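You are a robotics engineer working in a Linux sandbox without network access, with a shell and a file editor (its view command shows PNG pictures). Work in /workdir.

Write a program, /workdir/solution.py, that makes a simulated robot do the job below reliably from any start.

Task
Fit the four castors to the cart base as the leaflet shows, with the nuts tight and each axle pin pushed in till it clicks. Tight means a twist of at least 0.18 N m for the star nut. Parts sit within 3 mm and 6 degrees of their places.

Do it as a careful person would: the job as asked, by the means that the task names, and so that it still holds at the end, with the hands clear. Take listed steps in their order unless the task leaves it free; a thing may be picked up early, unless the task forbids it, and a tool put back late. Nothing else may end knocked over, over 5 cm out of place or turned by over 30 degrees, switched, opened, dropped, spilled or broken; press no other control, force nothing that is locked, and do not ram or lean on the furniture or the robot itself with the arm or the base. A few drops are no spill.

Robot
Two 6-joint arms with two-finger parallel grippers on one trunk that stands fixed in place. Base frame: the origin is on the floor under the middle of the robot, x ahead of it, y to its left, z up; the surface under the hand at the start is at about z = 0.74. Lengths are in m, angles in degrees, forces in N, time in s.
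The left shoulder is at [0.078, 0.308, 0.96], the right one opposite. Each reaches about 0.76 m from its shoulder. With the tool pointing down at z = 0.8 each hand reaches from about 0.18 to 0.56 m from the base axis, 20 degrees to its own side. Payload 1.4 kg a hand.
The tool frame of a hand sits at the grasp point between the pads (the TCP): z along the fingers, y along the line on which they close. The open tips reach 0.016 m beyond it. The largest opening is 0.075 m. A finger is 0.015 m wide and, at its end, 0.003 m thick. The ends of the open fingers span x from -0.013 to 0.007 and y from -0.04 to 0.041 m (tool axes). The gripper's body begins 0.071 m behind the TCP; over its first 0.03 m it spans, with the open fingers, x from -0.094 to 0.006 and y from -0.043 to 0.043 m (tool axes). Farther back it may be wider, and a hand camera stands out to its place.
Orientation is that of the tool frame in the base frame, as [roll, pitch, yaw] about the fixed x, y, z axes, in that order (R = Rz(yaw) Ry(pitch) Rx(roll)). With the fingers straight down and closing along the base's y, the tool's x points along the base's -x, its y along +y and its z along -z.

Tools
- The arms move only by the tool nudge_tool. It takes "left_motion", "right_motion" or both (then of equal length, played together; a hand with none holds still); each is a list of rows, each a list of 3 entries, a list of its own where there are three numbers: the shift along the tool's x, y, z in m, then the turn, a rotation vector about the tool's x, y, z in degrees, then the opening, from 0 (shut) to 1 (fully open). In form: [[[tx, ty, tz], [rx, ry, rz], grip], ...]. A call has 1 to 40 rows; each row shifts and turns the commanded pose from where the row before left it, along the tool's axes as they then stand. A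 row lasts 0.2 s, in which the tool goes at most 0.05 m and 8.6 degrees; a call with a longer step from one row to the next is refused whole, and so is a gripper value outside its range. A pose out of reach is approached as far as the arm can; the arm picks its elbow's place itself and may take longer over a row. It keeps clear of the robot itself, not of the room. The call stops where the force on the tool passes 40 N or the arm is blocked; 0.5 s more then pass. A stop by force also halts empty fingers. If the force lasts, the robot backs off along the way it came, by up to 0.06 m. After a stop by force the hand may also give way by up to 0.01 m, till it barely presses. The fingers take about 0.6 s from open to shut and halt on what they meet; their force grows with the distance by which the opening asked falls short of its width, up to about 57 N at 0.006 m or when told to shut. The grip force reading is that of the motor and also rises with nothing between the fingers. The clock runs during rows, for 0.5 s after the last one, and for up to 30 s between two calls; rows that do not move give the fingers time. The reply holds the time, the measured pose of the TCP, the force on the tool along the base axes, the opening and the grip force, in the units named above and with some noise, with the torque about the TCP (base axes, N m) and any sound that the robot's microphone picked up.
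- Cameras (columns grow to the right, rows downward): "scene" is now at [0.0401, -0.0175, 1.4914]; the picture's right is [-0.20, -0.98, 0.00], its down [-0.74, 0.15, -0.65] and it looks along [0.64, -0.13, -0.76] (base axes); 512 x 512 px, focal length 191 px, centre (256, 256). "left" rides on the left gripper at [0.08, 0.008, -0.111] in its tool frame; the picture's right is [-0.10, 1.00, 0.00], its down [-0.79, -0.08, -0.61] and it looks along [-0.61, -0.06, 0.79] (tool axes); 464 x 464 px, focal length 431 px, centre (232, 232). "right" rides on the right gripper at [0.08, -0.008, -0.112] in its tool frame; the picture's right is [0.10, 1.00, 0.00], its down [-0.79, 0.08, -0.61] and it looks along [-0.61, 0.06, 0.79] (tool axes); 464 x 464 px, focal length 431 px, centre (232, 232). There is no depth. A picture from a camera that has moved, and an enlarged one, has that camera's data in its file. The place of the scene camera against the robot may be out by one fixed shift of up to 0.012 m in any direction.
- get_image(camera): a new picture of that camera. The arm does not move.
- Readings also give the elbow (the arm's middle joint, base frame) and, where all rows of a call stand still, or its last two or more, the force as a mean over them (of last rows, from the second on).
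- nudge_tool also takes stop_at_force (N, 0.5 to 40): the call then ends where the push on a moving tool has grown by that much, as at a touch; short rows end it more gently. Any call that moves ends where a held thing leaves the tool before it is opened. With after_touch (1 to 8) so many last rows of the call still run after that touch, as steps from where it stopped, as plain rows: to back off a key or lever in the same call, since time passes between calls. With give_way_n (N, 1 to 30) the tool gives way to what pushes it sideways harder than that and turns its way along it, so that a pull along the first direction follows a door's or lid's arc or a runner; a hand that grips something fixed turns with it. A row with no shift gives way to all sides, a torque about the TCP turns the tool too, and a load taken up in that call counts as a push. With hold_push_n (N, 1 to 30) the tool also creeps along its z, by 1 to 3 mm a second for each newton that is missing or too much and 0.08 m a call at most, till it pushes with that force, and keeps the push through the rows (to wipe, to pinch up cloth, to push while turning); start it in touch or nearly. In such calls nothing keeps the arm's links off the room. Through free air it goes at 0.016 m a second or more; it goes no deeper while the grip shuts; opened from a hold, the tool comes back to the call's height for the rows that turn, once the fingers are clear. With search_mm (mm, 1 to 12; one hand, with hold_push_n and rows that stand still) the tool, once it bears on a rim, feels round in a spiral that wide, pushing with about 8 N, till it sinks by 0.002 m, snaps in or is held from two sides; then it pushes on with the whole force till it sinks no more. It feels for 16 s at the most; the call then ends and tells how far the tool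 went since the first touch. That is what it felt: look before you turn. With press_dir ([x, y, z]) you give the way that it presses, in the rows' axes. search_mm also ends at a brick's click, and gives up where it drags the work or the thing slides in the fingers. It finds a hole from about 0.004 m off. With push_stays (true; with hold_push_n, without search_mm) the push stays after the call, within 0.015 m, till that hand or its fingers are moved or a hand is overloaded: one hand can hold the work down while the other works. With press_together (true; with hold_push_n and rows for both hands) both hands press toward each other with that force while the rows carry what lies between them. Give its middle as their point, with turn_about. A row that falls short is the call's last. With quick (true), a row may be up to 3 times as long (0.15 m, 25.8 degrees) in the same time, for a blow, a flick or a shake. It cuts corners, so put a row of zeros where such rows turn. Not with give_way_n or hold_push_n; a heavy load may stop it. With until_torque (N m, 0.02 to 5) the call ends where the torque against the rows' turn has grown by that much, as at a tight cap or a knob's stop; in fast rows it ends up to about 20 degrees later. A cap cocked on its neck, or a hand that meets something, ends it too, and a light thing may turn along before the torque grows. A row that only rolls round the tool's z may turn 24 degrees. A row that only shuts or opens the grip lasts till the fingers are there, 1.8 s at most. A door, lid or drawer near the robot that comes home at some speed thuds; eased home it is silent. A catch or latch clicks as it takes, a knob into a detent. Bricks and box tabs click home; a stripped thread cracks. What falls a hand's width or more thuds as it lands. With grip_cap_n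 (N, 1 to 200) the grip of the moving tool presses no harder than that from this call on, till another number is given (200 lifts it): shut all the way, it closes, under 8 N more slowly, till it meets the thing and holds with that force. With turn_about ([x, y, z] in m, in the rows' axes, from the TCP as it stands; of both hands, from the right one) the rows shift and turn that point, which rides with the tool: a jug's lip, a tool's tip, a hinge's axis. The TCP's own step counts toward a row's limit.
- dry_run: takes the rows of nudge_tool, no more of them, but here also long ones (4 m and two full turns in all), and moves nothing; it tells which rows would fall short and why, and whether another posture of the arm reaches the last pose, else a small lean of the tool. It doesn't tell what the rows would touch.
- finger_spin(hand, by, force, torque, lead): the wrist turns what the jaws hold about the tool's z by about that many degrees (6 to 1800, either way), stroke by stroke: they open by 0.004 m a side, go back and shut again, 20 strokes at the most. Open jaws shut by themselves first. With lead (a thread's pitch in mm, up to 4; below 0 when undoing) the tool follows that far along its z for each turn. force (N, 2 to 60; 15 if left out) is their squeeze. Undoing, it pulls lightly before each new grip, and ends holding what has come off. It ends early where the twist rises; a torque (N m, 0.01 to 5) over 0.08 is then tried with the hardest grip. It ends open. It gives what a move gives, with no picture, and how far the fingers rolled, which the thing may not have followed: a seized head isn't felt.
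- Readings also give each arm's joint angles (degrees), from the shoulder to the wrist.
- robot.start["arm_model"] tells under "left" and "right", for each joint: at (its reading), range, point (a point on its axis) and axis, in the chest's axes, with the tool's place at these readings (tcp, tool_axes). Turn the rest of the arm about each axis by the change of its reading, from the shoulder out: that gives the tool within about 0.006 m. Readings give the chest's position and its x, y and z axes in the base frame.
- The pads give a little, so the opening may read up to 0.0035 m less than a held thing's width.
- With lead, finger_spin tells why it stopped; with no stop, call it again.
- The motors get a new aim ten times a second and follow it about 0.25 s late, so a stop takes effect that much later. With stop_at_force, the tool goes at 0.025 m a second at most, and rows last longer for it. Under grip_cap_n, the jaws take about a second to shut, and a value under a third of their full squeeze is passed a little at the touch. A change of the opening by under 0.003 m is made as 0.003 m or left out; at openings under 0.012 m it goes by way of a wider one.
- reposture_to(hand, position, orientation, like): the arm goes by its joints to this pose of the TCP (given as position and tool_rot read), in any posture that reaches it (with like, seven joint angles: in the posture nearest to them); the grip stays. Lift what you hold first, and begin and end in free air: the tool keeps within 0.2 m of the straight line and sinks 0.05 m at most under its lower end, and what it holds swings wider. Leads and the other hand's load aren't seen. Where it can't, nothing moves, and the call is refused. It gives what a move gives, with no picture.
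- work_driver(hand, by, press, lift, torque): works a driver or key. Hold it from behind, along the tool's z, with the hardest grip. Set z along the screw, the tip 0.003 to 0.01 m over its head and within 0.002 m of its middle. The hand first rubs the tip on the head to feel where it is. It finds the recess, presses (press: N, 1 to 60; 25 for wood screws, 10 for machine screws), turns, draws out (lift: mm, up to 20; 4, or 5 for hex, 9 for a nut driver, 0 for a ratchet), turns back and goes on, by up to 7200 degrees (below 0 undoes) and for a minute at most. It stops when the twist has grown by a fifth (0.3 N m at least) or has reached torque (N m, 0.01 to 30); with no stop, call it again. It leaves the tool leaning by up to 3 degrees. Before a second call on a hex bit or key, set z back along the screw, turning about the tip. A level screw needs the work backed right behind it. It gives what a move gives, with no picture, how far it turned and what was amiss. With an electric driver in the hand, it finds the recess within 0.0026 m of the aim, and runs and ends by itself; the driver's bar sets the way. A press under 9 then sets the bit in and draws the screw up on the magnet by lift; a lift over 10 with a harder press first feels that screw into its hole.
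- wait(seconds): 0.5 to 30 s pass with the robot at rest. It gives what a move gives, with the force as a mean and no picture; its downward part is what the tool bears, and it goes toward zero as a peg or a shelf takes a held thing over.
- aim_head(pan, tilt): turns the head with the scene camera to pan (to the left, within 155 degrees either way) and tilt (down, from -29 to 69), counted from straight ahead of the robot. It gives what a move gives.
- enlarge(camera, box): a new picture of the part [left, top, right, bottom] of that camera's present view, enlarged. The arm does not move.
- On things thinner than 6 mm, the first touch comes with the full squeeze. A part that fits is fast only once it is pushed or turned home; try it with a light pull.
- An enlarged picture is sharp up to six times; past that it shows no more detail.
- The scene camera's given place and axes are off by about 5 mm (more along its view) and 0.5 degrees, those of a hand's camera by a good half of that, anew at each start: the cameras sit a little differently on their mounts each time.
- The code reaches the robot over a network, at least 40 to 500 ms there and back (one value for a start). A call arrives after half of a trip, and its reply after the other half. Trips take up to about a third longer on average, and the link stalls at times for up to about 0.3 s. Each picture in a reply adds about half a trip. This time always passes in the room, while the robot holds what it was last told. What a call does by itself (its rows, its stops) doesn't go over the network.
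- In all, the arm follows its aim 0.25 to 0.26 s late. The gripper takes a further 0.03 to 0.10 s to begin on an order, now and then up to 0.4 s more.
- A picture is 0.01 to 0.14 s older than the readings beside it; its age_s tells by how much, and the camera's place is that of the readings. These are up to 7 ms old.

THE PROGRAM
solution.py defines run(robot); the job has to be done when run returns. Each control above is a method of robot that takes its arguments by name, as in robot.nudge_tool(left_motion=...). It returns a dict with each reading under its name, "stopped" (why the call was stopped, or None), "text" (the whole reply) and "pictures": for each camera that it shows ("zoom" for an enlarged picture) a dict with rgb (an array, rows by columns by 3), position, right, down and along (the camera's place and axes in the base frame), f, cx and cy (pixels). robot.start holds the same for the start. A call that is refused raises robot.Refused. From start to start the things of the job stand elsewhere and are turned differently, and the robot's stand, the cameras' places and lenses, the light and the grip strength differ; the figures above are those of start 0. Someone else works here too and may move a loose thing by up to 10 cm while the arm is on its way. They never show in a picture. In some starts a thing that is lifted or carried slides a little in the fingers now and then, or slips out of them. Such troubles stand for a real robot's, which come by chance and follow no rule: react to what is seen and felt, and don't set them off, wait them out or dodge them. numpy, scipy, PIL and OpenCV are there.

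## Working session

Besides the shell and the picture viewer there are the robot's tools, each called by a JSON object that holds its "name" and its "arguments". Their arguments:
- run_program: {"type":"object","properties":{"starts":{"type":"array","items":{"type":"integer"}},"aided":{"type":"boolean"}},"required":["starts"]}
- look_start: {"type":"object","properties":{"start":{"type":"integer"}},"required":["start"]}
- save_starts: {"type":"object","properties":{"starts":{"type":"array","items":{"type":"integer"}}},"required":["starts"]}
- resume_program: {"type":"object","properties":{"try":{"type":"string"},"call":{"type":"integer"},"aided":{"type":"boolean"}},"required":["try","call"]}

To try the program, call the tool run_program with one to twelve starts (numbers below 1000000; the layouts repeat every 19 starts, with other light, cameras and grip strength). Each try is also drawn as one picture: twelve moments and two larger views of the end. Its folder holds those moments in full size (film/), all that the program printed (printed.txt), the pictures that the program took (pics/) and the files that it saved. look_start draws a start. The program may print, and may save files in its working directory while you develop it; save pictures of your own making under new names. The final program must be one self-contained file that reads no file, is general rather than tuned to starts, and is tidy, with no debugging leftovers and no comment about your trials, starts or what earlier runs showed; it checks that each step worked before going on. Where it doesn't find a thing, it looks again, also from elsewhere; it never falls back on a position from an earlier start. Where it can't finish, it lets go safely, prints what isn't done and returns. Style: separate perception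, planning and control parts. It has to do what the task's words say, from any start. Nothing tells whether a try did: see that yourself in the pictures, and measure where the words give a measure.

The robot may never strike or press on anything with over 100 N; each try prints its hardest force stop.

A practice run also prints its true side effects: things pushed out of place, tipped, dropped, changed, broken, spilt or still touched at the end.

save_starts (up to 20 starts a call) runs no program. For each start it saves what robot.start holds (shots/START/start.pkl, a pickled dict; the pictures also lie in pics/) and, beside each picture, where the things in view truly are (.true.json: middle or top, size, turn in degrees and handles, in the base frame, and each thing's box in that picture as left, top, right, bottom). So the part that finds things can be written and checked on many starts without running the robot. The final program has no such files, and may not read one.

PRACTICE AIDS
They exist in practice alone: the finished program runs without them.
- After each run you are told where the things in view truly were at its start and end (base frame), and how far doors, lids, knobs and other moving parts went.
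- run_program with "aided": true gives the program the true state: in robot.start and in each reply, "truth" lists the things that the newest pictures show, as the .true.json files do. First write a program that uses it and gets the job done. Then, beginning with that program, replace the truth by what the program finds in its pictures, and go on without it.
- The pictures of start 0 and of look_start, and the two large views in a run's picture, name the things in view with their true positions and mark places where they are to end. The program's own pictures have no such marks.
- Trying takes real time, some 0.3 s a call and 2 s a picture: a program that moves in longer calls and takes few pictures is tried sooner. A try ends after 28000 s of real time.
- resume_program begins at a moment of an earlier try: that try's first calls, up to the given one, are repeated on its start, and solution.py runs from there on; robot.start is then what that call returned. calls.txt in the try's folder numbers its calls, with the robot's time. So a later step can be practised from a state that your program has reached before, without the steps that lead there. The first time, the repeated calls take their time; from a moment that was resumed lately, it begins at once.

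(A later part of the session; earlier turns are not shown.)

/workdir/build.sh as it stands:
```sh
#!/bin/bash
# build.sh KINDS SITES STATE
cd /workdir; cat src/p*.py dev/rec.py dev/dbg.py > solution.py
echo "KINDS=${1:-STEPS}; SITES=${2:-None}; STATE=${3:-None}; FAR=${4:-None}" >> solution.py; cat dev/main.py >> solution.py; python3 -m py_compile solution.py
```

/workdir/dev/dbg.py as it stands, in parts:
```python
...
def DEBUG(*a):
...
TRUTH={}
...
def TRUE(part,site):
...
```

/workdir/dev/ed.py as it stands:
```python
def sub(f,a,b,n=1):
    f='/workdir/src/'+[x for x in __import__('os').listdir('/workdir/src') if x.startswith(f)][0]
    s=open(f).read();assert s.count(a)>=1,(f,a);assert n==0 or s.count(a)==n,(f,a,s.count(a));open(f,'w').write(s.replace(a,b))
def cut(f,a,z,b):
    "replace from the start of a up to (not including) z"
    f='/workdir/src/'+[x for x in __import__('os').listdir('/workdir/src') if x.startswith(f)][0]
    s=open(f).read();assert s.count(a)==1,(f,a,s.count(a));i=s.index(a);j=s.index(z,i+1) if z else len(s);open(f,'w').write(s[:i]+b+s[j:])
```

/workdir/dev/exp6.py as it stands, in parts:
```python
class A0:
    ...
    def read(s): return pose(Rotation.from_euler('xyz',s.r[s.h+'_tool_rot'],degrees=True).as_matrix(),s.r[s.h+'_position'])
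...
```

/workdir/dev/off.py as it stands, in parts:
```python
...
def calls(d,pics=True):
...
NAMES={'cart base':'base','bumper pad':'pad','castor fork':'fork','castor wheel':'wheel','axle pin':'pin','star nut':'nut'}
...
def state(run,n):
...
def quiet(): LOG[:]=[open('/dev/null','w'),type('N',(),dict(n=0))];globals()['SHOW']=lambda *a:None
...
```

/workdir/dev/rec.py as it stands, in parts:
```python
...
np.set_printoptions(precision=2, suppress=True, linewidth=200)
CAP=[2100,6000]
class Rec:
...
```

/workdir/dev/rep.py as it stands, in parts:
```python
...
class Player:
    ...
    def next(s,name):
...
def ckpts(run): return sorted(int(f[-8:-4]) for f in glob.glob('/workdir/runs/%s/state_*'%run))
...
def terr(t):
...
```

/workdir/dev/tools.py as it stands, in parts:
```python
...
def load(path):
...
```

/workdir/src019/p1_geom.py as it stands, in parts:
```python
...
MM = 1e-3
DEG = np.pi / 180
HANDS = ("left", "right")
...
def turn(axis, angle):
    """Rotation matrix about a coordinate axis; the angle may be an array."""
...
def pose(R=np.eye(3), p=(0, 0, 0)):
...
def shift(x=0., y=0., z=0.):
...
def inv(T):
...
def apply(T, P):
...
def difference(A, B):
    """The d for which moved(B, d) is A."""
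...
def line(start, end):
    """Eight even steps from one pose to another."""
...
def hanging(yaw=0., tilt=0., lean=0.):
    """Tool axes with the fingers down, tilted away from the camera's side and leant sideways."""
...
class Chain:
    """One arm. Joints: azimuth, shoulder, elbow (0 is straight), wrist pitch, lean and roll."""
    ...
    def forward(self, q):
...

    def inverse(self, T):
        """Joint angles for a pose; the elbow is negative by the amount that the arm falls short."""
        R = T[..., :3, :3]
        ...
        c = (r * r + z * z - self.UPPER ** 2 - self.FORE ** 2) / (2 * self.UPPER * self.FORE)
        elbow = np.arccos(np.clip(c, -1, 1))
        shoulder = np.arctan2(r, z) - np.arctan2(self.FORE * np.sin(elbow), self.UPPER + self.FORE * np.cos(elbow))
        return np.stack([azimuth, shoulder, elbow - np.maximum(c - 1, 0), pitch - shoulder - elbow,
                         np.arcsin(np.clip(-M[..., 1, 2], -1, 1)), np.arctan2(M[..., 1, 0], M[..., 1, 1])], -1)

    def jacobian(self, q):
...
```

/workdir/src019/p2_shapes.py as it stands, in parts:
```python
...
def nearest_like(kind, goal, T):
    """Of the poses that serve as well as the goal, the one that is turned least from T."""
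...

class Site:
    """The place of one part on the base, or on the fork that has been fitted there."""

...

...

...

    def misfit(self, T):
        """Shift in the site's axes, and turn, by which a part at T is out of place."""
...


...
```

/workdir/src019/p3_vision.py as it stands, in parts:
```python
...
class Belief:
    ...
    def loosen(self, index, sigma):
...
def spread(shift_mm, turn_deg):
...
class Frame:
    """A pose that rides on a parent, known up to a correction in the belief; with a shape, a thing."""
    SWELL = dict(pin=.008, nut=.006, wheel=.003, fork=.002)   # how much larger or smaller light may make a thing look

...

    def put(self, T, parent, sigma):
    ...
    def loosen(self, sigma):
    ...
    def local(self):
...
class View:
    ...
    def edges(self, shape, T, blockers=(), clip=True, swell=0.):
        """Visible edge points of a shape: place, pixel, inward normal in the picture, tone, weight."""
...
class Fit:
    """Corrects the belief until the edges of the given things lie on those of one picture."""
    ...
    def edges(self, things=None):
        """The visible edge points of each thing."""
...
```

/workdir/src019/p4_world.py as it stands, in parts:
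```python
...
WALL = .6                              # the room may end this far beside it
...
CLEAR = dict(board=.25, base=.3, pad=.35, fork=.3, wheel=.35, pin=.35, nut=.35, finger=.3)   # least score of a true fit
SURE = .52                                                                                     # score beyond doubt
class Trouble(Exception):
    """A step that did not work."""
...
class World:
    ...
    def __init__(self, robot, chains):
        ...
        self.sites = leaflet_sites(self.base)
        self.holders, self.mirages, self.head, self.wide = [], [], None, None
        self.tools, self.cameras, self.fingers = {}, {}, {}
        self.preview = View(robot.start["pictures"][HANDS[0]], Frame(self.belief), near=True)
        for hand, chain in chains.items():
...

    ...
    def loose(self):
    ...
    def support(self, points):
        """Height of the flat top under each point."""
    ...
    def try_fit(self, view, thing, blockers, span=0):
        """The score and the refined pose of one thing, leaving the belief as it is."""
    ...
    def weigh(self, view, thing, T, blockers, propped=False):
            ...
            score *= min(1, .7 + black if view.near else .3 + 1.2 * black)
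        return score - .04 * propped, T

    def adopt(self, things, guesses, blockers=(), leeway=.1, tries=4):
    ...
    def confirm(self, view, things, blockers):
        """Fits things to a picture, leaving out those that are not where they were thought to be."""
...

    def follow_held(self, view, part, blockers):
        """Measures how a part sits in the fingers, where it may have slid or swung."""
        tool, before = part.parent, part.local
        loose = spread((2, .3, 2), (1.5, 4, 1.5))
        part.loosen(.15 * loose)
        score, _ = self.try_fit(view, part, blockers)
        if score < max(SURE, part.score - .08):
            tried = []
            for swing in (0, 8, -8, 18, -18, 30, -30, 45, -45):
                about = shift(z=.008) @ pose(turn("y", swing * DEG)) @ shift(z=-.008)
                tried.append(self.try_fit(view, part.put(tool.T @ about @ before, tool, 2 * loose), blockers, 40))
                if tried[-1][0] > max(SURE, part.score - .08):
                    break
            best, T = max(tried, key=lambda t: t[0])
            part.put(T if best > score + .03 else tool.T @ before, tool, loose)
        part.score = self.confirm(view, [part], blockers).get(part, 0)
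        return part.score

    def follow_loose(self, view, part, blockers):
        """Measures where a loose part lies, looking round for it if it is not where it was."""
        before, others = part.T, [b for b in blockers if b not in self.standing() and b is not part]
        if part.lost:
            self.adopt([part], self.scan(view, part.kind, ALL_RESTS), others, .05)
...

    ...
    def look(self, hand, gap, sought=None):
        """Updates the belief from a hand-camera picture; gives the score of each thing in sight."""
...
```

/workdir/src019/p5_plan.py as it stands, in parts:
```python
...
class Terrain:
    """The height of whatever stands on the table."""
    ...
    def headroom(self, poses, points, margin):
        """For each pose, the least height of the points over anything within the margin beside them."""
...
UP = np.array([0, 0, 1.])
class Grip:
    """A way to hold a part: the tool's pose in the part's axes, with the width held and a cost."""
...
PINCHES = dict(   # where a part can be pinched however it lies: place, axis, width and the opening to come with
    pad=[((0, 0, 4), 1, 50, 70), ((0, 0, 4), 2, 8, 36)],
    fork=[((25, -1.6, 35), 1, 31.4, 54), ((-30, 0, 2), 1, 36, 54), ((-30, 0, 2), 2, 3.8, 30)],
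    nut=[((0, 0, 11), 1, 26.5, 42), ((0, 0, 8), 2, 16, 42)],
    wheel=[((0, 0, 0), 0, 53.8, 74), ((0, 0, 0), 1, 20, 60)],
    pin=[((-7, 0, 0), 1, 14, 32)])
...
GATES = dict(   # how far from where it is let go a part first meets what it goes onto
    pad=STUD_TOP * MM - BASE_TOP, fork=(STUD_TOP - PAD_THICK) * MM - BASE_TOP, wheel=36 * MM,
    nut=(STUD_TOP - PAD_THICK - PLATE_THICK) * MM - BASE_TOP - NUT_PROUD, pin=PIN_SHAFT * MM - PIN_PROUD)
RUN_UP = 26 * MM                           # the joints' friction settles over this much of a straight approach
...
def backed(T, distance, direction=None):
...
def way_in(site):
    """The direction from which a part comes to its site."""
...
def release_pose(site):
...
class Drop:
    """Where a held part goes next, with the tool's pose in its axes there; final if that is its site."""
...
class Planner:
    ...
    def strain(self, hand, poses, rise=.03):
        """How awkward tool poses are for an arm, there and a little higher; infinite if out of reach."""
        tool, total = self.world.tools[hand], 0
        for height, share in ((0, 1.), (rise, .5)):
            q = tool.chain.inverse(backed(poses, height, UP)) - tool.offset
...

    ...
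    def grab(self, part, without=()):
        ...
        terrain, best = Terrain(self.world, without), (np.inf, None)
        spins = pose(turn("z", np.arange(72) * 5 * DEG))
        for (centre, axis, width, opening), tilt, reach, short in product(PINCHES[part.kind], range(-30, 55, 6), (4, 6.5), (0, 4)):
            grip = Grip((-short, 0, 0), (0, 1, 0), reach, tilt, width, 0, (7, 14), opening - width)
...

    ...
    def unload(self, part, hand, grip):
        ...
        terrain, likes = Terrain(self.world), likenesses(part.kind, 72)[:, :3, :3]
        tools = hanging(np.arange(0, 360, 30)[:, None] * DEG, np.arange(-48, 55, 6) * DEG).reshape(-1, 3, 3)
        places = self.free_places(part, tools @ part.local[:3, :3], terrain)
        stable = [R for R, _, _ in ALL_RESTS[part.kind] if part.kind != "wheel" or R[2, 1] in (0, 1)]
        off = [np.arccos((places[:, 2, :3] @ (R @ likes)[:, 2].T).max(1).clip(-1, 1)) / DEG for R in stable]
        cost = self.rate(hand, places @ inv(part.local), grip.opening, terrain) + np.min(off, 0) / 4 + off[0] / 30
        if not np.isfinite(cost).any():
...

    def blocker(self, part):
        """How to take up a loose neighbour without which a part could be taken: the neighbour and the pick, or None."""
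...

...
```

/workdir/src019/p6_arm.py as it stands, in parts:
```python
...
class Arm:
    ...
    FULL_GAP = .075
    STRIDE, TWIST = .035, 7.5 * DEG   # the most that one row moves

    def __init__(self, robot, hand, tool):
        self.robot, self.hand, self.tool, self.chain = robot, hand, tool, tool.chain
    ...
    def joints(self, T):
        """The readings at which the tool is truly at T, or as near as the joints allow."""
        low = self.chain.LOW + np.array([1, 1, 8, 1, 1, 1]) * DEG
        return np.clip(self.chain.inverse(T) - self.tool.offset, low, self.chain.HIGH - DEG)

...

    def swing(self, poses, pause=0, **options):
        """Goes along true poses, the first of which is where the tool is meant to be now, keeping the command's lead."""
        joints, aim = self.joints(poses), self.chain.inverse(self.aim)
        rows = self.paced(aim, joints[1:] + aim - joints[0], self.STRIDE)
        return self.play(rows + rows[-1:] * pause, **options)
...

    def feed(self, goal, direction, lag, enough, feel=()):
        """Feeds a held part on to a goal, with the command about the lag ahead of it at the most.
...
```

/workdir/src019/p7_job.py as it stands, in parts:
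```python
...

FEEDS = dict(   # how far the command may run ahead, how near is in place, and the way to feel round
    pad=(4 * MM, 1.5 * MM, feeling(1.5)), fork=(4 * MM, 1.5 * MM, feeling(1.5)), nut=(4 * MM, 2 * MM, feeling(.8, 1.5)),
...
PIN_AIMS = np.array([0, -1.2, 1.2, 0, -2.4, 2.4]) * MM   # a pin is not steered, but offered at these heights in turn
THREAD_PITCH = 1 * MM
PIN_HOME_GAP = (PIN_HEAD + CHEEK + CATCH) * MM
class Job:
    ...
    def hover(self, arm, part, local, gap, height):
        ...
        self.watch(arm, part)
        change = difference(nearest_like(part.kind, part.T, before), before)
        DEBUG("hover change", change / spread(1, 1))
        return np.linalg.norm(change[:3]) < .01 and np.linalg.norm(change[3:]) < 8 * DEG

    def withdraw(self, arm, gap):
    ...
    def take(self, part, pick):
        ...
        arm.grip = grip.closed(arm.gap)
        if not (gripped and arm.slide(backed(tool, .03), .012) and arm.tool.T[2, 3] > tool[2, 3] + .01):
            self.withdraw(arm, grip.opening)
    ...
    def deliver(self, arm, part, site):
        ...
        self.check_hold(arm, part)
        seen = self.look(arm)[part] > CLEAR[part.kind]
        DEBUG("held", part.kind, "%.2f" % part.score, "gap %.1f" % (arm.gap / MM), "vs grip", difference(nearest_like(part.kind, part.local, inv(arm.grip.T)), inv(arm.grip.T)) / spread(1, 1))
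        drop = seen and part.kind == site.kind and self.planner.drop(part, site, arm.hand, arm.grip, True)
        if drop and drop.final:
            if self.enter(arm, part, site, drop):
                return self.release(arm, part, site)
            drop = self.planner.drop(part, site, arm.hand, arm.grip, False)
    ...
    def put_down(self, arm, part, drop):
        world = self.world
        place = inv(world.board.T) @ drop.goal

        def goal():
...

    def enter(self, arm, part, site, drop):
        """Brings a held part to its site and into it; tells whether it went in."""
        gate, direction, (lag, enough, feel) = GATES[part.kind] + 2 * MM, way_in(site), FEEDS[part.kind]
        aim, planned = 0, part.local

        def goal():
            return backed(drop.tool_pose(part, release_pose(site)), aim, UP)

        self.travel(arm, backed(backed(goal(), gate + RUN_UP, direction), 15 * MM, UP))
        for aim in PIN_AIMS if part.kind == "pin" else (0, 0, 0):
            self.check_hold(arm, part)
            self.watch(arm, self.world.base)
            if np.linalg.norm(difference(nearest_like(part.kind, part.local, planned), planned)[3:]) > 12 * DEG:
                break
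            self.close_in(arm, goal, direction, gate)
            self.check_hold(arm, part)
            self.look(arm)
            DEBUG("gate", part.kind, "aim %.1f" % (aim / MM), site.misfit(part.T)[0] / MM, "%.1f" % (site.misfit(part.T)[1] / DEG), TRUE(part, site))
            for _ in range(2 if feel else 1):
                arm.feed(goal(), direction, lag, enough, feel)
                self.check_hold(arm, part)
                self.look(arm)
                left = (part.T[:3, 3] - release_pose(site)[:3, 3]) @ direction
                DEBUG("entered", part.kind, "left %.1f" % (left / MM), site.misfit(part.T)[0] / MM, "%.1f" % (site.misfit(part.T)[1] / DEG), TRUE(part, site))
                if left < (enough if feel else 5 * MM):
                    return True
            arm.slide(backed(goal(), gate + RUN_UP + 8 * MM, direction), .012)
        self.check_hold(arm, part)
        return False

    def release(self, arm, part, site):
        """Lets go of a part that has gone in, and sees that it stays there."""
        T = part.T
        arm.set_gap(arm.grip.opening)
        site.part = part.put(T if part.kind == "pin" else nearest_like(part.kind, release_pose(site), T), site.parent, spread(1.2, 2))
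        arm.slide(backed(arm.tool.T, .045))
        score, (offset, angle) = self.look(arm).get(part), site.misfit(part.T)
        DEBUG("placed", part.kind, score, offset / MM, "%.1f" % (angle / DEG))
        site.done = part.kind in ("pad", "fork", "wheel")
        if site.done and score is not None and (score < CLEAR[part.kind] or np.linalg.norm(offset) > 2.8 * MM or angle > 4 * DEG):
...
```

```bash
cd /workdir && cat > /tmp/e.py <<'E'
exec(open('/workdir/dev/ed.py').read())
sub('p3','SWELL = dict(pin=.008, nut=.006,','SWELL = dict(pin=.03, nut=.012,')
sub('p4','''        self.holders, self.mirages, self.head, self.wide = [], [], None, None
''','''        self.holders, self.mirages, self.head, self.wide = [], [], None, None
        self.spare = Frame(self.belief)
''')
cut('p4','    def follow_held(','    def follow_loose(','''    def follow_held(self, view, part, blockers):
        """Measures how a part sits in the fingers, where it may have slid or swung, unless something hides it."""
        tool, fingers, slip = part.parent, [b for b in blockers if b.kind == "finger"], spread((1.2, .3, 2.4), (1.5, 4, 1.5))
        part.loosen(.15 * slip)
        seen, whole = (len(Fit(view, [part], others).edges().get(part, ())) for others in (blockers, fingers))
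        if seen < .75 * whole:
            return part.score
        score, _ = self.try_fit(view, part, fingers)
        usual, tried = max(SURE, part.score - .08), []
        self.spare.kind, self.spare.shape = part.kind, part.shape
        for swing, spin in product((0, 8, -8, 18, -18, 30, -30, 45, -45), (0, 15, 30, 45) if part.kind == "nut" else (0,)):
            if max([score] + [t[0] for t in tried]) < usual:
                T = tool.T @ shift(z=.008) @ pose(turn("y", swing * DEG)) @ shift(z=-.008) @ part.local @ pose(turn("z", spin * DEG))
                tried.append(self.try_fit(view, self.spare.put(T, tool, 2 * slip), fingers, 40))
        best, T = max(tried, key=lambda t: t[0], default=(0, None))
        if best > max(score + .08, CLEAR[part.kind] + .1):
            DEBUG("slid", part.kind, "%.2f -> %.2f" % (score, best), difference(inv(tool.T) @ T, part.local) / spread(1, 1))
            part.put(T, tool, slip)
        part.score = self.confirm(view, [part], blockers).get(part, 0)
        return part.score

''')
sub('p4','''        return score - .04 * propped, T
''','''        corners = apply(T, thing.shape.corners)
        sunk = thing in self.parts and corners[:, 2].min() < self.support(corners).min() - MM
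        return score - .08 * propped - .08 * sunk, T
''')
sub('p6','''    STRIDE, TWIST = .035, 7.5 * DEG   # the most that one row moves
''','''    STRIDE, TWIST = .035, 7.5 * DEG                    # the most that one row moves
    STIFFNESS = np.array([80, 80, 80, 14, 10, 10])     # of the joints, in N m a radian
''')
cut('p6','    def feed(',None,'''    def feed(self, goal, direction, enough, feel=(), lag=4 * MM):
        """Feeds a held part on to a goal, with the command about the lag ahead of it at the most.

        Where the part is held back it is steered to each of the sideways offsets in turn; with none it is not steered
        at all. Ends with the push taken off."""
        across = np.linalg.svd(direction[None])[2][1:]
        asked, offsets, aside = self.short_of(goal, direction), iter(feel), np.zeros(2)
        for _ in range(len(feel) + 30):
            left = self.short_of(goal, direction)
            step = np.clip(min(asked, left + 2 * MM) - (left - lag), 0, 3 * MM)
            if left < enough and (left - asked > lag / 2 or left < -2 * MM):
                break
            held_back = step < MM
            aside, lag = (next(offsets, None), lag + .4 * MM) if held_back else (.7 * aside, lag)
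            if aside is None:
                break
            level = backed(shift(*aside @ across) @ goal, left, direction)
            here, ahead = self.joints(np.array([level, backed(level, -step, direction)]))
            asked = min(asked, left + 2 * MM) - step
            if not self.nudge(bool(feel) * (.9 if held_back else .4) * (here - self.tool.q) + ahead - here):
                return
            DEBUG("  feed %.1f left %.1f" % (asked / MM, self.short_of(goal, direction) / MM), aside / MM, difference(self.tool.T, backed(goal, self.short_of(goal, direction), direction)) / spread(1, 1))
        here, back = self.joints(np.array([self.tool.T, backed(self.tool.T, self.short_of(goal, direction) - asked, direction)]))
        self.nudge(back - here)

    def push(self, goal, direction, enough, lag=24 * MM):
        """Pushes a held part straight on to a goal, with the command the lag ahead of it at the most.

        Where the part is held back, the command leads in each joint by as much as that joint gives, so that the
        push stays straight. Ends with the push taken off."""
        def command(distance):
            return lead + self.joints(backed(goal, distance, direction)) - self.chain.inverse(self.aim)

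        left = asked = self.short_of(goal, direction)
        lead = self.chain.inverse(self.aim) - .7 * self.tool.q - .3 * self.joints(backed(goal, left, direction))
        while left > enough and left - asked < lag - MM and asked > -lag:
            asked = max(min(asked, left) - 4 * MM, left - lag)
            torques = direction @ self.chain.jacobian(self.tool.q)[:3]
            give = torques / self.STIFFNESS / (torques ** 2 / self.STIFFNESS).sum()
            straight = max(asked, left - 4 * MM)
            if not self.nudge(command(straight) + (asked - straight) * give):
                return
            left = self.short_of(goal, direction)
            DEBUG("  push %.1f left %.1f" % (asked / MM, left / MM), difference(self.tool.T, backed(goal, left, direction)) / spread(1, 1))
        self.nudge(command(left))
''')
cut('p7','FEEDS = dict(','THREAD_PITCH','''FEELS = dict(pad=feeling(1.5, 3), fork=feeling(1.5, 3), nut=feeling(.8, 1.5), wheel=feeling(1.5))
ENOUGH = dict(pad=1.5 * MM, fork=1.5 * MM, nut=2 * MM, wheel=1.5 * MM, pin=7 * MM)   # how near counts as gone in
PIN_AIMS = np.array([0, -1.2, 1.2, 0, -2.4, 2.4]) * MM   # a pin is not steered, but offered at these heights in turn
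''')
sub('p7','arm.slide(backed(tool, .03), .012) and arm.tool.T[2, 3] > tool[2, 3] + .01)','arm.slide(backed(tool, .045), .012) and arm.tool.T[2, 3] > tool[2, 3] + 8 * MM)')
sub('p7','''        change = difference(nearest_like(part.kind, part.T, before), before)
        DEBUG("hover change", change / spread(1, 1))
        return np.linalg.norm(change[:3]) < .01 and np.linalg.norm(change[3:]) < 8 * DEG
''','''        DEBUG("hover change", difference(nearest_like(part.kind, part.T, before), before) / spread(1, 1))
        return alike(part.kind, part.T, before)
''')
sub('p2','''class Site:''','''def alike(kind, A, B):
    """Whether a plan for a thing at one pose still serves with the thing at the other."""
    change = difference(nearest_like(kind, A, B), B)
    return np.linalg.norm(change[:3]) < .01 and np.linalg.norm(change[3:]) < 10 * DEG


class Site:''')
sub('p7','''        place = inv(world.board.T) @ drop.goal
''','''        place, planned = inv(world.board.T) @ drop.goal, part.local
''')
sub('p7','''        self.look(arm)
        arm.glide(goal(), UP, RUN_UP, 2 * MM)
        arm.feed(goal(), UP, 3 * MM, .03)
''','''        self.look(arm)
        if not alike(part.kind, part.local, planned):
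            return
        arm.glide(goal(), UP, RUN_UP, 2 * MM)
        arm.feed(goal(), UP, .03, lag=3 * MM)
''')
cut('p7','    def enter(','    def release(','''    def enter(self, arm, part, site, drop):
        """Brings a held part to its site and into it; tells whether it went in."""
        gate, direction, sideways = GATES[part.kind] + 2 * MM, way_in(site), part.kind == "pin"
        aim, planned, start = 0, part.local, gate + RUN_UP + 10 * MM * sideways

        def goal():
            return backed(drop.tool_pose(part, release_pose(site)), aim, UP)

        def inspect(sought=None):
            self.check_hold(arm, part)
            self.watch(arm, sought)
            return (part.T[:3, 3] - release_pose(site)[:3, 3]) @ direction

        self.travel(arm, backed(backed(goal(), start, direction), 15 * MM, UP))
        for aim in PIN_AIMS if sideways else (0, 0, 0):
            inspect(self.world.base)
            if not alike(part.kind, part.local, planned):
                break
            if sideways:
                arm.slide(backed(goal(), start, direction), .015)
            self.close_in(arm, goal, direction, gate)
            inspect()
            DEBUG("gate", part.kind, "aim %.1f" % (aim / MM), site.misfit(part.T)[0] / MM, "%.1f" % (site.misfit(part.T)[1] / DEG), TRUE(part, site))
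            for _ in range(1 if sideways else 2):
                if sideways:
                    arm.push(goal(), direction, 2 * MM)
                else:
                    arm.feed(goal(), direction, ENOUGH[part.kind], FEELS[part.kind])
                left = inspect(self.world.base if sideways else None)
                DEBUG("entered", part.kind, "left %.1f" % (left / MM), site.misfit(part.T)[0] / MM, "%.1f" % (site.misfit(part.T)[1] / DEG), TRUE(part, site))
                if left < ENOUGH[part.kind]:
                    return True
            back = backed(arm.tool.T, start - left, direction)
            arm.swing(np.r_[arm.tool.T[None], line(arm.tool.T, back)], stride=.012)
            arm.slide(backed(back, 15 * MM, UP))
        self.check_hold(arm, part)
        return False

''')
sub('p6','''    def swing(self, poses, pause=0, **options):''','''    def swing(self, poses, pause=0, stride=STRIDE, **options):''')
sub('p6','''aim - joints[0], self.STRIDE)''','''aim - joints[0], stride)''')
cut('p5','        tools = hanging(np.arange(0, 360, 30)[:, None]','        stable =','''        tools = hanging(np.arange(0, 360, 30)[:, None] * DEG, np.arange(-30, 55, 6) * DEG).reshape(-1, 3, 3)
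        places, lifts = self.free_places(part, tools @ part.local[:3, :3], terrain), np.array([0, 6, 15])[:, None] * MM
''')
cut('p5','        cost = self.rate(hand, places @ inv(part.local)','    def blocker(','''        places = backed(places, lifts[..., None], UP)
        cost = self.rate(hand, places @ inv(part.local), grip.opening, terrain) + np.min(off, 0) / 4 + off[0] / 30 + lifts / MM
        if not np.isfinite(cost).any():
            raise Trouble("there is no place to put the %s down" % part.kind)
        at = np.unravel_index(cost.argmin(), cost.shape)
        DEBUG("unload %.1f" % cost.min(), at[0], places[at][:3, 3], np.array(off)[:, at[1]])
        return Drop(places[at], inv(part.local))

''')
sub('p5','''        tool, total = self.world.tools[hand], 0
''','''        tool = self.world.tools[hand]
        wrist = apply(poses, -tool.chain.TCP - (0, 0, tool.chain.WRIST))[..., 1] - self.world.board.T[1, 3]
        total = np.where(np.abs(wrist) < WALL - .04, 0, np.inf)
''')
E
python3 /tmp/e.py; grep -n "def feed" -B3 src/p6_arm.py | head; sed -n '/def unload/,/def blocker/p' src/p5_plan.py
```

```text
117-                break
118-        return self.short_of(goal, direction)
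119-
120:    def feed(self, goal, direction, enough, feel=(), lag=4 * MM):
    def unload(self, part, hand, grip):
        """A free place for a held part, in a pose in which it stays put and is as near upright as may be."""
        terrain, likes = Terrain(self.world), likenesses(part.kind, 72)[:, :3, :3]
        tools = hanging(np.arange(0, 360, 30)[:, None] * DEG, np.arange(-30, 55, 6) * DEG).reshape(-1, 3, 3)
        places, lifts = self.free_places(part, tools @ part.local[:3, :3], terrain), np.array([0, 6, 15])[:, None] * MM
        stable = [R for R, _, _ in ALL_RESTS[part.kind] if part.kind != "wheel" or R[2, 1] in (0, 1)]
        off = [np.arccos((places[:, 2, :3] @ (R @ likes)[:, 2].T).max(1).clip(-1, 1)) / DEG for R in stable]
        places = backed(places, lifts[..., None], UP)
        cost = self.rate(hand, places @ inv(part.local), grip.opening, terrain) + np.min(off, 0) / 4 + off[0] / 30 + lifts / MM
        if not np.isfinite(cost).any():
            raise Trouble("there is no place to put the %s down" % part.kind)
        at = np.unravel_index(cost.argmin(), cost.shape)
        DEBUG("unload %.1f" % cost.min(), at[0], places[at][:3, 3], np.array(off)[:, at[1]])
        return Drop(places[at], inv(part.local))

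    def blocker(self, part):
```

```bash
cd /workdir && cat > /tmp/e.py <<'E'
exec(open('/workdir/dev/ed.py').read())
sub('p7','''        def inspect(sought=None):
            self.check_hold(arm, part)
            self.watch(arm, sought)
''','''        def inspect(sought=None):
            self.check_hold(arm, part)
            self.look(arm, sought)
''')
sub('p7','''            inspect(self.world.base)
            if not alike''','''            self.check_hold(arm, part)
            self.watch(arm, self.world.base)
            if not alike''')
sub('p7','''                if left < ENOUGH[part.kind]:''','''                if left < ENOUGH[part.kind] and not self.world.base.lost:''')
E
python3 /tmp/e.py; cat > /tmp/dr.py <<'E'
exec(open('/workdir/dev/off.py').read());exec(open('/workdir/dev/rep.py').read())
np.set_printoptions(precision=1,suppress=True,linewidth=200,formatter={'float':lambda v:'%5.1f'%v})
for s in (3,4,5,6,8,10,17,18,19,21):
    run='019_start%d'%s;C=calls(run,False);out=[]
    K=ckpts(run)
    for n in (K[0],K[2],K[4],K[7]):
        job=state(run,n);W=job.world
        TRUTH['t']=sum([c[2].get('truth') or [] for c in C[:8]],[])
        e=np.array([terr(p) for p in W.loose() if p.kind in('pad','fork','nut')]);out.append(np.nanmedian(e,0))
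    print(s,*out,'| R',W.tools['right'].offset/DEG)
E
python3 /tmp/dr.py
```

```text
3 [ -0.9  -6.2   0.1] [  0.5  -8.8   0.8] [  1.4 -10.3   1.2] [  1.6 -11.4   2.6] | R [  1.4  -0.6   0.7  -3.0   0.8  -2.0]
4 [ -5.5  -5.6  -0.4] [  9.8 -14.0  -1.0] [  2.9 -15.5  -1.1] [  6.8 -19.9  -0.2] | R [  1.8  -1.1   1.0  -3.2  -0.8   1.9]
5 [-11.5  -4.2  -0.1] [ -5.8  -0.8  -0.1] [ -8.8   0.1   0.1] [ -6.2  -4.9   2.2] | R [  1.0  -0.5   0.3  -2.8   1.6  -2.7]
6 [  5.9   0.8   0.1] [ 11.5   4.1   0.2] [ 11.4   2.9   0.2] [ 11.5   2.2   0.6] | R [ -0.7   0.2  -0.3   3.9  -1.4  -2.0]
8 [ -3.3   4.4   0.0] [  0.7   6.6   0.6] [ -0.3   6.6   0.9] [  0.2   7.8   1.0] | R [ -0.6  -0.3   0.9   1.1   0.8  -0.4]
10 [ -8.4   1.5   0.1] [ -6.2  -2.9   0.3] [ -5.5   1.8   0.5] [ -5.7   5.8   0.5] | R [ -0.5  -0.0   0.5   1.0   0.6  -0.8]
17 [  2.5  -4.2   0.2] [  3.2  -4.2   0.3] [  1.9  -4.5   0.4] [  3.3  -5.6   0.6] | R [  0.3  -0.4   0.5   0.1  -0.2   2.2]
18 [ -1.9   5.4   0.0] [ -2.6   7.2   0.4] [ -2.8   9.4   0.7] [ -3.5  10.3   1.1] | R [ -1.7   0.3  -0.0   2.8  -1.8  -3.3]
19 [  7.8  -7.6   0.0] [  8.9  -9.0   0.9] [  6.2  -9.4   0.7] [  8.3 -10.0   2.4] | R [  1.0  -0.2   0.3   0.2  -0.1  -1.9]
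21 [-14.1 -14.3   0.1] [ -8.7  -8.3   0.6] [ -8.2  -8.1   0.9] [ -8.7 -14.5   2.2] | R [  1.3  -0.5   0.7  -5.3  -0.6   0.1]
```

```bash
cd /workdir && cat > /tmp/dr.py <<'E'
exec(open('/workdir/dev/off.py').read());exec(open('/workdir/dev/rep.py').read())
np.set_printoptions(precision=1,suppress=True,linewidth=200,formatter={'float':lambda v:'%5.1f'%v})
for s in (3,4,5,6,8,10,17,18,19,21):
    run='019_start%d'%s;C=calls(run,False);out=[]
    K=ckpts(run);n=K[4]
    job=state(run,n);W=job.world
    TRUTH['t']=sum([c[2].get('truth') or [] for c in C[:8]],[])
    e=np.nanmedian(np.array([terr(p) for p in W.loose() if p.kind in('pad','fork','nut')]),0)
    for h in HANDS:
        t=W.tools[h];o=W.belief.x[t.fixed];P=[]
        for r,tilt in ((.35,0),(.5,15),(.62,40)):
            T=pose(hanging(0,tilt*DEG),(r,t.chain.root[1]*.7,.78));q=t.chain.inverse(T);P.append((t.chain.forward(q+o)[:3,3]-T[:3,3])/MM+e)
        out+=[h[0],*P,'J4 %.1f'%(o[3]/DEG)]
    print('%2d'%s,*out)
E
python3 /tmp/dr.py
```

```text
 3 l [  0.5  -2.3   2.4] [ -0.2  -0.8   1.7] [ -0.1   0.3   0.1] J4 1.3 r [  6.8  -5.2   0.0] [  7.6  -1.5   3.8] [  6.1   1.2   9.2] J4 -3.1
 4 l [ -7.2  -0.1   1.3] [ -8.9   4.8  -3.8] [ -7.6   8.7 -11.7] J4 4.7 r [ -1.1  -4.8  -0.4] [  1.6   0.3   4.8] [  0.8   3.6  11.2] J4 -4.2
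 5 l [ -5.5  -1.6   3.1] [ -5.5   2.7   3.3] [ -5.1   6.0   3.5] J4 0.3 r [ -1.3   0.7   1.7] [ -0.8   3.5   6.8] [ -2.5   5.5  12.8] J4 -2.8
 6 l [ -3.9   7.7   2.6] [ -3.6   8.5  -0.9] [ -1.8   9.3  -6.6] J4 2.8 r [ -1.2  -2.5   3.2] [ -1.9  -3.6  -1.2] [ -0.2  -4.5  -8.0] J4 3.8
 8 l [ -2.2   3.0   0.6] [ -1.6   1.2   1.5] [ -1.7  -0.1   2.7] J4 -0.9 r [ -7.1  -2.2   0.7] [ -7.0  -3.3  -0.9] [ -6.5  -4.3  -3.3] J4 1.0
10 l [ -0.6  -0.6   1.2] [ -0.4  -1.6   3.6] [ -1.2  -2.3   6.8] J4 -1.5 r [ -6.7  -5.2   2.4] [ -7.3  -6.2   1.9] [ -7.0  -7.0   0.6] J4 1.2
17 l [ -2.8  -0.7   2.1] [ -3.3  -0.2   0.5] [ -2.6   0.2  -2.3] J4 1.9 r [ -1.6  -2.8   0.8] [ -1.0  -1.7   1.2] [ -0.9  -1.0   1.4] J4 -0.2
18 l [ -3.3   4.4   1.0] [ -2.8   1.6   2.7] [ -3.1  -0.6   4.6] J4 -1.1 r [-12.0   0.0   2.2] [-12.3  -3.6  -1.5] [-10.9  -6.6  -6.7] J4 2.7
19 l [ -4.6   1.5   1.5] [ -5.0   2.8  -1.8] [ -3.9   4.0  -6.8] J4 2.5 r [ -0.2  -6.4   2.2] [  0.4  -2.7   2.9] [  0.7   0.1   3.0] J4 -0.0
21 l [  1.6  -4.2   1.1] [  1.7  -2.5   4.4] [  0.4  -1.1   8.7] J4 -2.0 r [  2.1   1.9   1.4] [  4.0   4.4   8.6] [  1.8   6.0  18.3] J4 -5.6
```

```bash
cd /workdir && cat > /tmp/a.py <<'E'
exec(open('/workdir/dev/off.py').read())
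R=[]
for d in glob.glob('shots/*'):
    try: st=pickle.load(open(d+'/start.pkl','rb'))
    except Exception: continue
    ch={h:Chain(st,h) for h in HANDS}
    T=[t for f in glob.glob(d+'/**/*scene*.true.json',recursive=True) for t in (lambda j:j if isinstance(j,list) else j.get('things',j.get('truth')))(json.load(open(f)))]
    r=sorted((min(np.hypot(*(np.array(t['centre'][:2])-c.root[:2])) for c in ch.values()),NAMES[t['name']],t['centre']) for t in T if t['name'] in NAMES and 'centre' in t)
    s=int(d.split('/')[1]);R.append((s%19,s,'%.3f %s %s %.3f %s'%(r[-1][0],r[-1][1],r[-1][2],r[-2][0],r[-2][1])))
for r in sorted(R): print(*r)
print(ch['right'].root)
E
python3 /tmp/a.py
```

```text
0 0 0.595 fork [0.638, 0.16, 0.771] 0.578 pad
1 1 0.595 fork [0.638, 0.16, 0.771] 0.578 pad
2 2 0.597 wheel [0.638, -0.151, 0.776] 0.578 fork
3 3 0.589 fork [0.633, 0.165, 0.771] 0.580 wheel
4 4 0.608 pad [0.666, 0.349, 0.753] 0.585 fork
5 5 0.585 fork [0.638, 0.21, 0.771] 0.580 wheel
6 6 0.610 pad [0.67, 0.305, 0.753] 0.595 fork
7 7 0.596 pad [0.647, 0.401, 0.753] 0.589 wheel
8 8 0.617 pad [0.676, 0.338, 0.753] 0.588 fork
9 9 0.620 pad [0.679, 0.34, 0.753] 0.585 fork
10 10 0.639 pad [0.684, 0.438, 0.753] 0.597 wheel
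11 11 0.621 pad [0.681, 0.315, 0.753] 0.585 fork
12 12 0.585 fork [0.638, 0.21, 0.771] 0.580 wheel
13 13 0.617 pad [0.673, 0.37, 0.753] 0.585 fork
14 14 0.595 pad [0.655, 0.318, 0.753] 0.585 fork
15 15 0.585 fork [0.638, 0.21, 0.771] 0.580 wheel
16 16 0.612 pad [0.662, 0.411, 0.753] 0.586 wheel
17 17 0.585 fork [0.638, 0.21, 0.771] 0.580 wheel
18 18 0.615 pad [0.664, 0.414, 0.753] 0.586 wheel
[ 0.06 -0.3   0.96]
```

```bash
cd /workdir && cat > /tmp/a.py <<'E'
exec(open('/workdir/dev/off.py').read())
for s in (3,4,5,6,8,10,17,18,19,21):
    C=calls('019_start%d'%s,False);ch=Chain(C[0][2],'right')
    N={tuple(t['centre']) for c in C[:420] for t in (c[2].get('truth') or []) if t['name']=='star nut'}
    p=max(N,key=lambda p:np.hypot(p[0]-ch.root[0],p[1]-ch.root[1]) if p[1]<-.1 else 0);print(s,p,'%.4f'%np.hypot(p[0]-ch.root[0],p[1]-ch.root[1]),ch.root*1e3)
E
python3 /tmp/a.py; grep -h "grab nut" runs/019_start*/log.txt | cut -c1-120 | sort | uniq | head -30
```

```text
3 (0.556, -0.459, 0.757) 0.5209 [  60. -300.  960.]
4 (0.349, -0.508, 0.748) 0.3561 [  60. -300.  960.]
5 (0.519, -0.375, 0.757) 0.4651 [  60. -300.  960.]
6 (0.45, -0.555, 0.748) 0.4660 [  60. -300.  960.]
8 (0.449, -0.509, 0.748) 0.4416 [  60. -300.  960.]
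10 (0.521, -0.288, 0.757) 0.4612 [  60. -300.  960.]
17 (0.357, -0.454, 0.757) 0.3346 [  60. -300.  960.]
18 (0.51, -0.404, 0.757) 0.4619 [  60. -300.  960.]
19 (0.539, -0.462, 0.757) 0.5057 [  60. -300.  960.]
21 (0.52, -0.401, 0.748) 0.4710 [  60. -300.  960.]
[232] grab nut [ 0.76 -0.24  0.75] inf None []
[234] grab nut [ 0.39 -0.37  0.75] 0.7 ('right', 12, 0.0265) [1.51 0.   6.5  0.  ]
[262] grab nut [ 0.43 -0.    0.78] 0.7 ('left', 12, 0.0265) [1.92 0.   6.5  0.  ]
[298] grab nut [ 0.75 -0.41  0.75] 9.3 ('right', 54, 0.0265) [13.9  3.   4.   4. ]
[301] grab nut [0.43 0.06 0.79] 0.7 ('left', 12, 0.0265) [1.32 2.   6.5  0.  ]
[397] grab nut [ 0.7  -0.32  0.75] 4.8 ('right', 48, 0.0265) [0.77 0.   4.   0.  ]
[397] grab nut [ 0.7  -0.32  0.75] inf None []
[421] grab nut [ 0.7  -0.32  0.75] 5.2 ('right', 48, 0.0265) [4.  0.  6.5 0. ]
[449] grab nut [ 0.76 -0.23  0.75] inf None []
[452] grab nut [ 0.46 -0.36  0.76] 0.7 ('right', 12, 0.0265) [1.86 0.   6.5  0.  ]
[479] grab nut [ 0.43 -0.    0.78] 0.7 ('left', 12, 0.0265) [2.2 0.  6.5 0. ]
```

```bash
cd /workdir && cat > /tmp/a.py <<'E'
exec(open('/workdir/dev/off.py').read());quiet()
job=state('019_start5',int(sorted(glob.glob('runs/019_start5/state_*'))[2][-8:-4]));W=job.world;P=job.planner
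nut=max((p for p in W.loose() if p.kind=='nut'),key=lambda p:p.T[0,3]);print(nut.middle,W.board.T[:3,3],np.arccos(nut.T[2,2])/DEG)
ch=W.tools['right'].chain;terr=Terrain(W)
print(W.cameras['right'].local[:3,3]*1e3)
spins=pose(turn('z',np.arange(72)*5*DEG))
for tilt in (45,48,51,54,57,60,63):
  for reach,short in ((4,4),(3,4),(4,6)):
    best=(-9,)
    for lean in (0,7,14,21,28):
      g=Grip((-short,0,0),(0,1,0),reach,tilt,26.5,0,(lean,),15.5)
      poses=np.array([shift(*apply(nut.T,(0,0,.011)))@spins@l@g.T for l,_ in g.leant[1:]]).reshape(-1,4,4)
      ok=terr.headroom(poses,P.cloud('right',g.opening),1.5*MM)>.7*MM
      q=ch.inverse(poses);e=q[:,2];d=np.where(e>0,2*.258*(1-np.cos(e/2)),e*.129)*1e3
      ok&=(np.abs(q[:,4:])<1.5).all(1)&(q[:,3]>ch.LOW[3]+.1)
      if ok.any():
        k=np.where(ok,d,-99).argmax()
        if d[k]>best[0]: best=(round(d[k],1),lean,(q[k]/DEG).round())
    print(tilt,reach,short,*best)
E
python3 /tmp/a.py
```

```text
[ 0.75 -0.41  0.75] [ 0.52 -0.03  0.75] 0.11614692345379622
[  80.11   -8.21 -112.53]
45 4 4 -9
45 3 4 -9
45 4 6 -7.9 14 [ -9.  90.  -4.  43.  -4. -23.]
48 4 4 -0.2 14 [ -9.  91.  -0.  40.  -5. -23.]
48 3 4 -0.0 14 [ -9.  91.  -0.  40.  -5. -23.]
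48 4 6 1.7 14 [ -9.  87.   9.  35.  -5. -23.]
51 4 4 8.9 14 [-10.  82.  21.  25.   3.  20.]
51 3 4 9.2 14 [-10.  81.  22.  25.   3.  20.]
51 4 6 10.8 14 [-10.  81.  23.  24.   3.  20.]
54 4 4 7.4 14 [-13.  83.  19.  26. -23. -34.]
54 3 4 17.8 14 [ -9.  78.  30.  16.  -3. -19.]
54 4 6 9.0 14 [-13.  82.  21.  25. -23. -34.]
57 4 4 -9
57 3 4 14.1 14 [-14.  80.  27.  18. -25. -33.]
57 4 6 -9
60 4 4 -9
60 3 4 -9
60 4 6 -9
63 4 4 -9
63 3 4 -9
63 4 6 -9
```

```bash
cd /workdir && cat > /tmp/e.py <<'E'
exec(open('/workdir/dev/ed.py').read())
sub('p1','''    def inverse(self, T):
        """Joint angles for a pose; the elbow is negative by the amount that the arm falls short."""''','''    def inverse(self, T, least_bend=0.):
        """Joint angles for a pose. Where the arm falls short, the elbow keeps a least bend or is negative by as much."""''')
sub('p1','''        elbow = np.arccos(np.clip(c, -1, 1))
''','''        elbow = np.arccos(np.clip(c, -1, np.cos(least_bend)))
''')
sub('p1','elbow - np.maximum(c - 1, 0), pitch','elbow - np.maximum(c - 1, 0) * (not least_bend), pitch')
sub('p6','''        low = self.chain.LOW + np.array([1, 1, 8, 1, 1, 1]) * DEG
        return np.clip(self.chain.inverse(T) - self.tool.offset, low, self.chain.HIGH - DEG)''','''        return np.clip(self.chain.inverse(T, 9 * DEG) - self.tool.offset, self.chain.LOW + DEG, self.chain.HIGH - DEG)''')
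sub('p5','product(PINCHES[part.kind], range(-30, 55, 6), (4, 6.5), (0, 4))','product(PINCHES[part.kind], tilts, (3, 6.5), (0, 4))')
sub('p5','''        spins = pose(turn("z", np.arange(72) * 5 * DEG))
        for (centre''','''        spins, tilts = pose(turn("z", np.arange(72) * 5 * DEG)), [*range(-30, 45, 8), 45, 48, 51, 54]
        for (centre''')
E
python3 /tmp/e.py; sed -i 's/CAP=\[2100,6000\]/CAP=[3200,14000]/' dev/rec.py; cat > /tmp/a.py <<'E'
exec(open('/workdir/dev/off.py').read())
for s in (5,21):
  run='019_start%d'%s
  job=state(run,int(sorted(glob.glob('runs/%s/state_*'%run))[2][-8:-4]));W=job.world;P=job.planner
  nut=max((p for p in W.loose() if p.kind=='nut'),key=lambda p:p.T[0,3]);t=time.time();k=P.grab(nut);print(time.time()-t, k and W.tools['right'].chain.inverse(nut.T@k.before)/DEG)
E
python3 /tmp/a.py; ./build.sh "('pad','fork','wheel','pin')" "[(1,0)]"
```

```text
grab nut [ 0.75 -0.41  0.75] 6.7 ('right', 54, 0.0265) [1.91 0.   3.   4.  ]
0.16617321968078613 [-9.26 80.08 25.06 20.86  0.6   0.43]
grab nut [ 0.76 -0.24  0.75] 9.3 ('right', 51, 0.0265) [14.07  3.    3.    4.  ]
0.15713286399841309 [  5.93  81.22  22.06  24.4   -2.36 -19.61]
```

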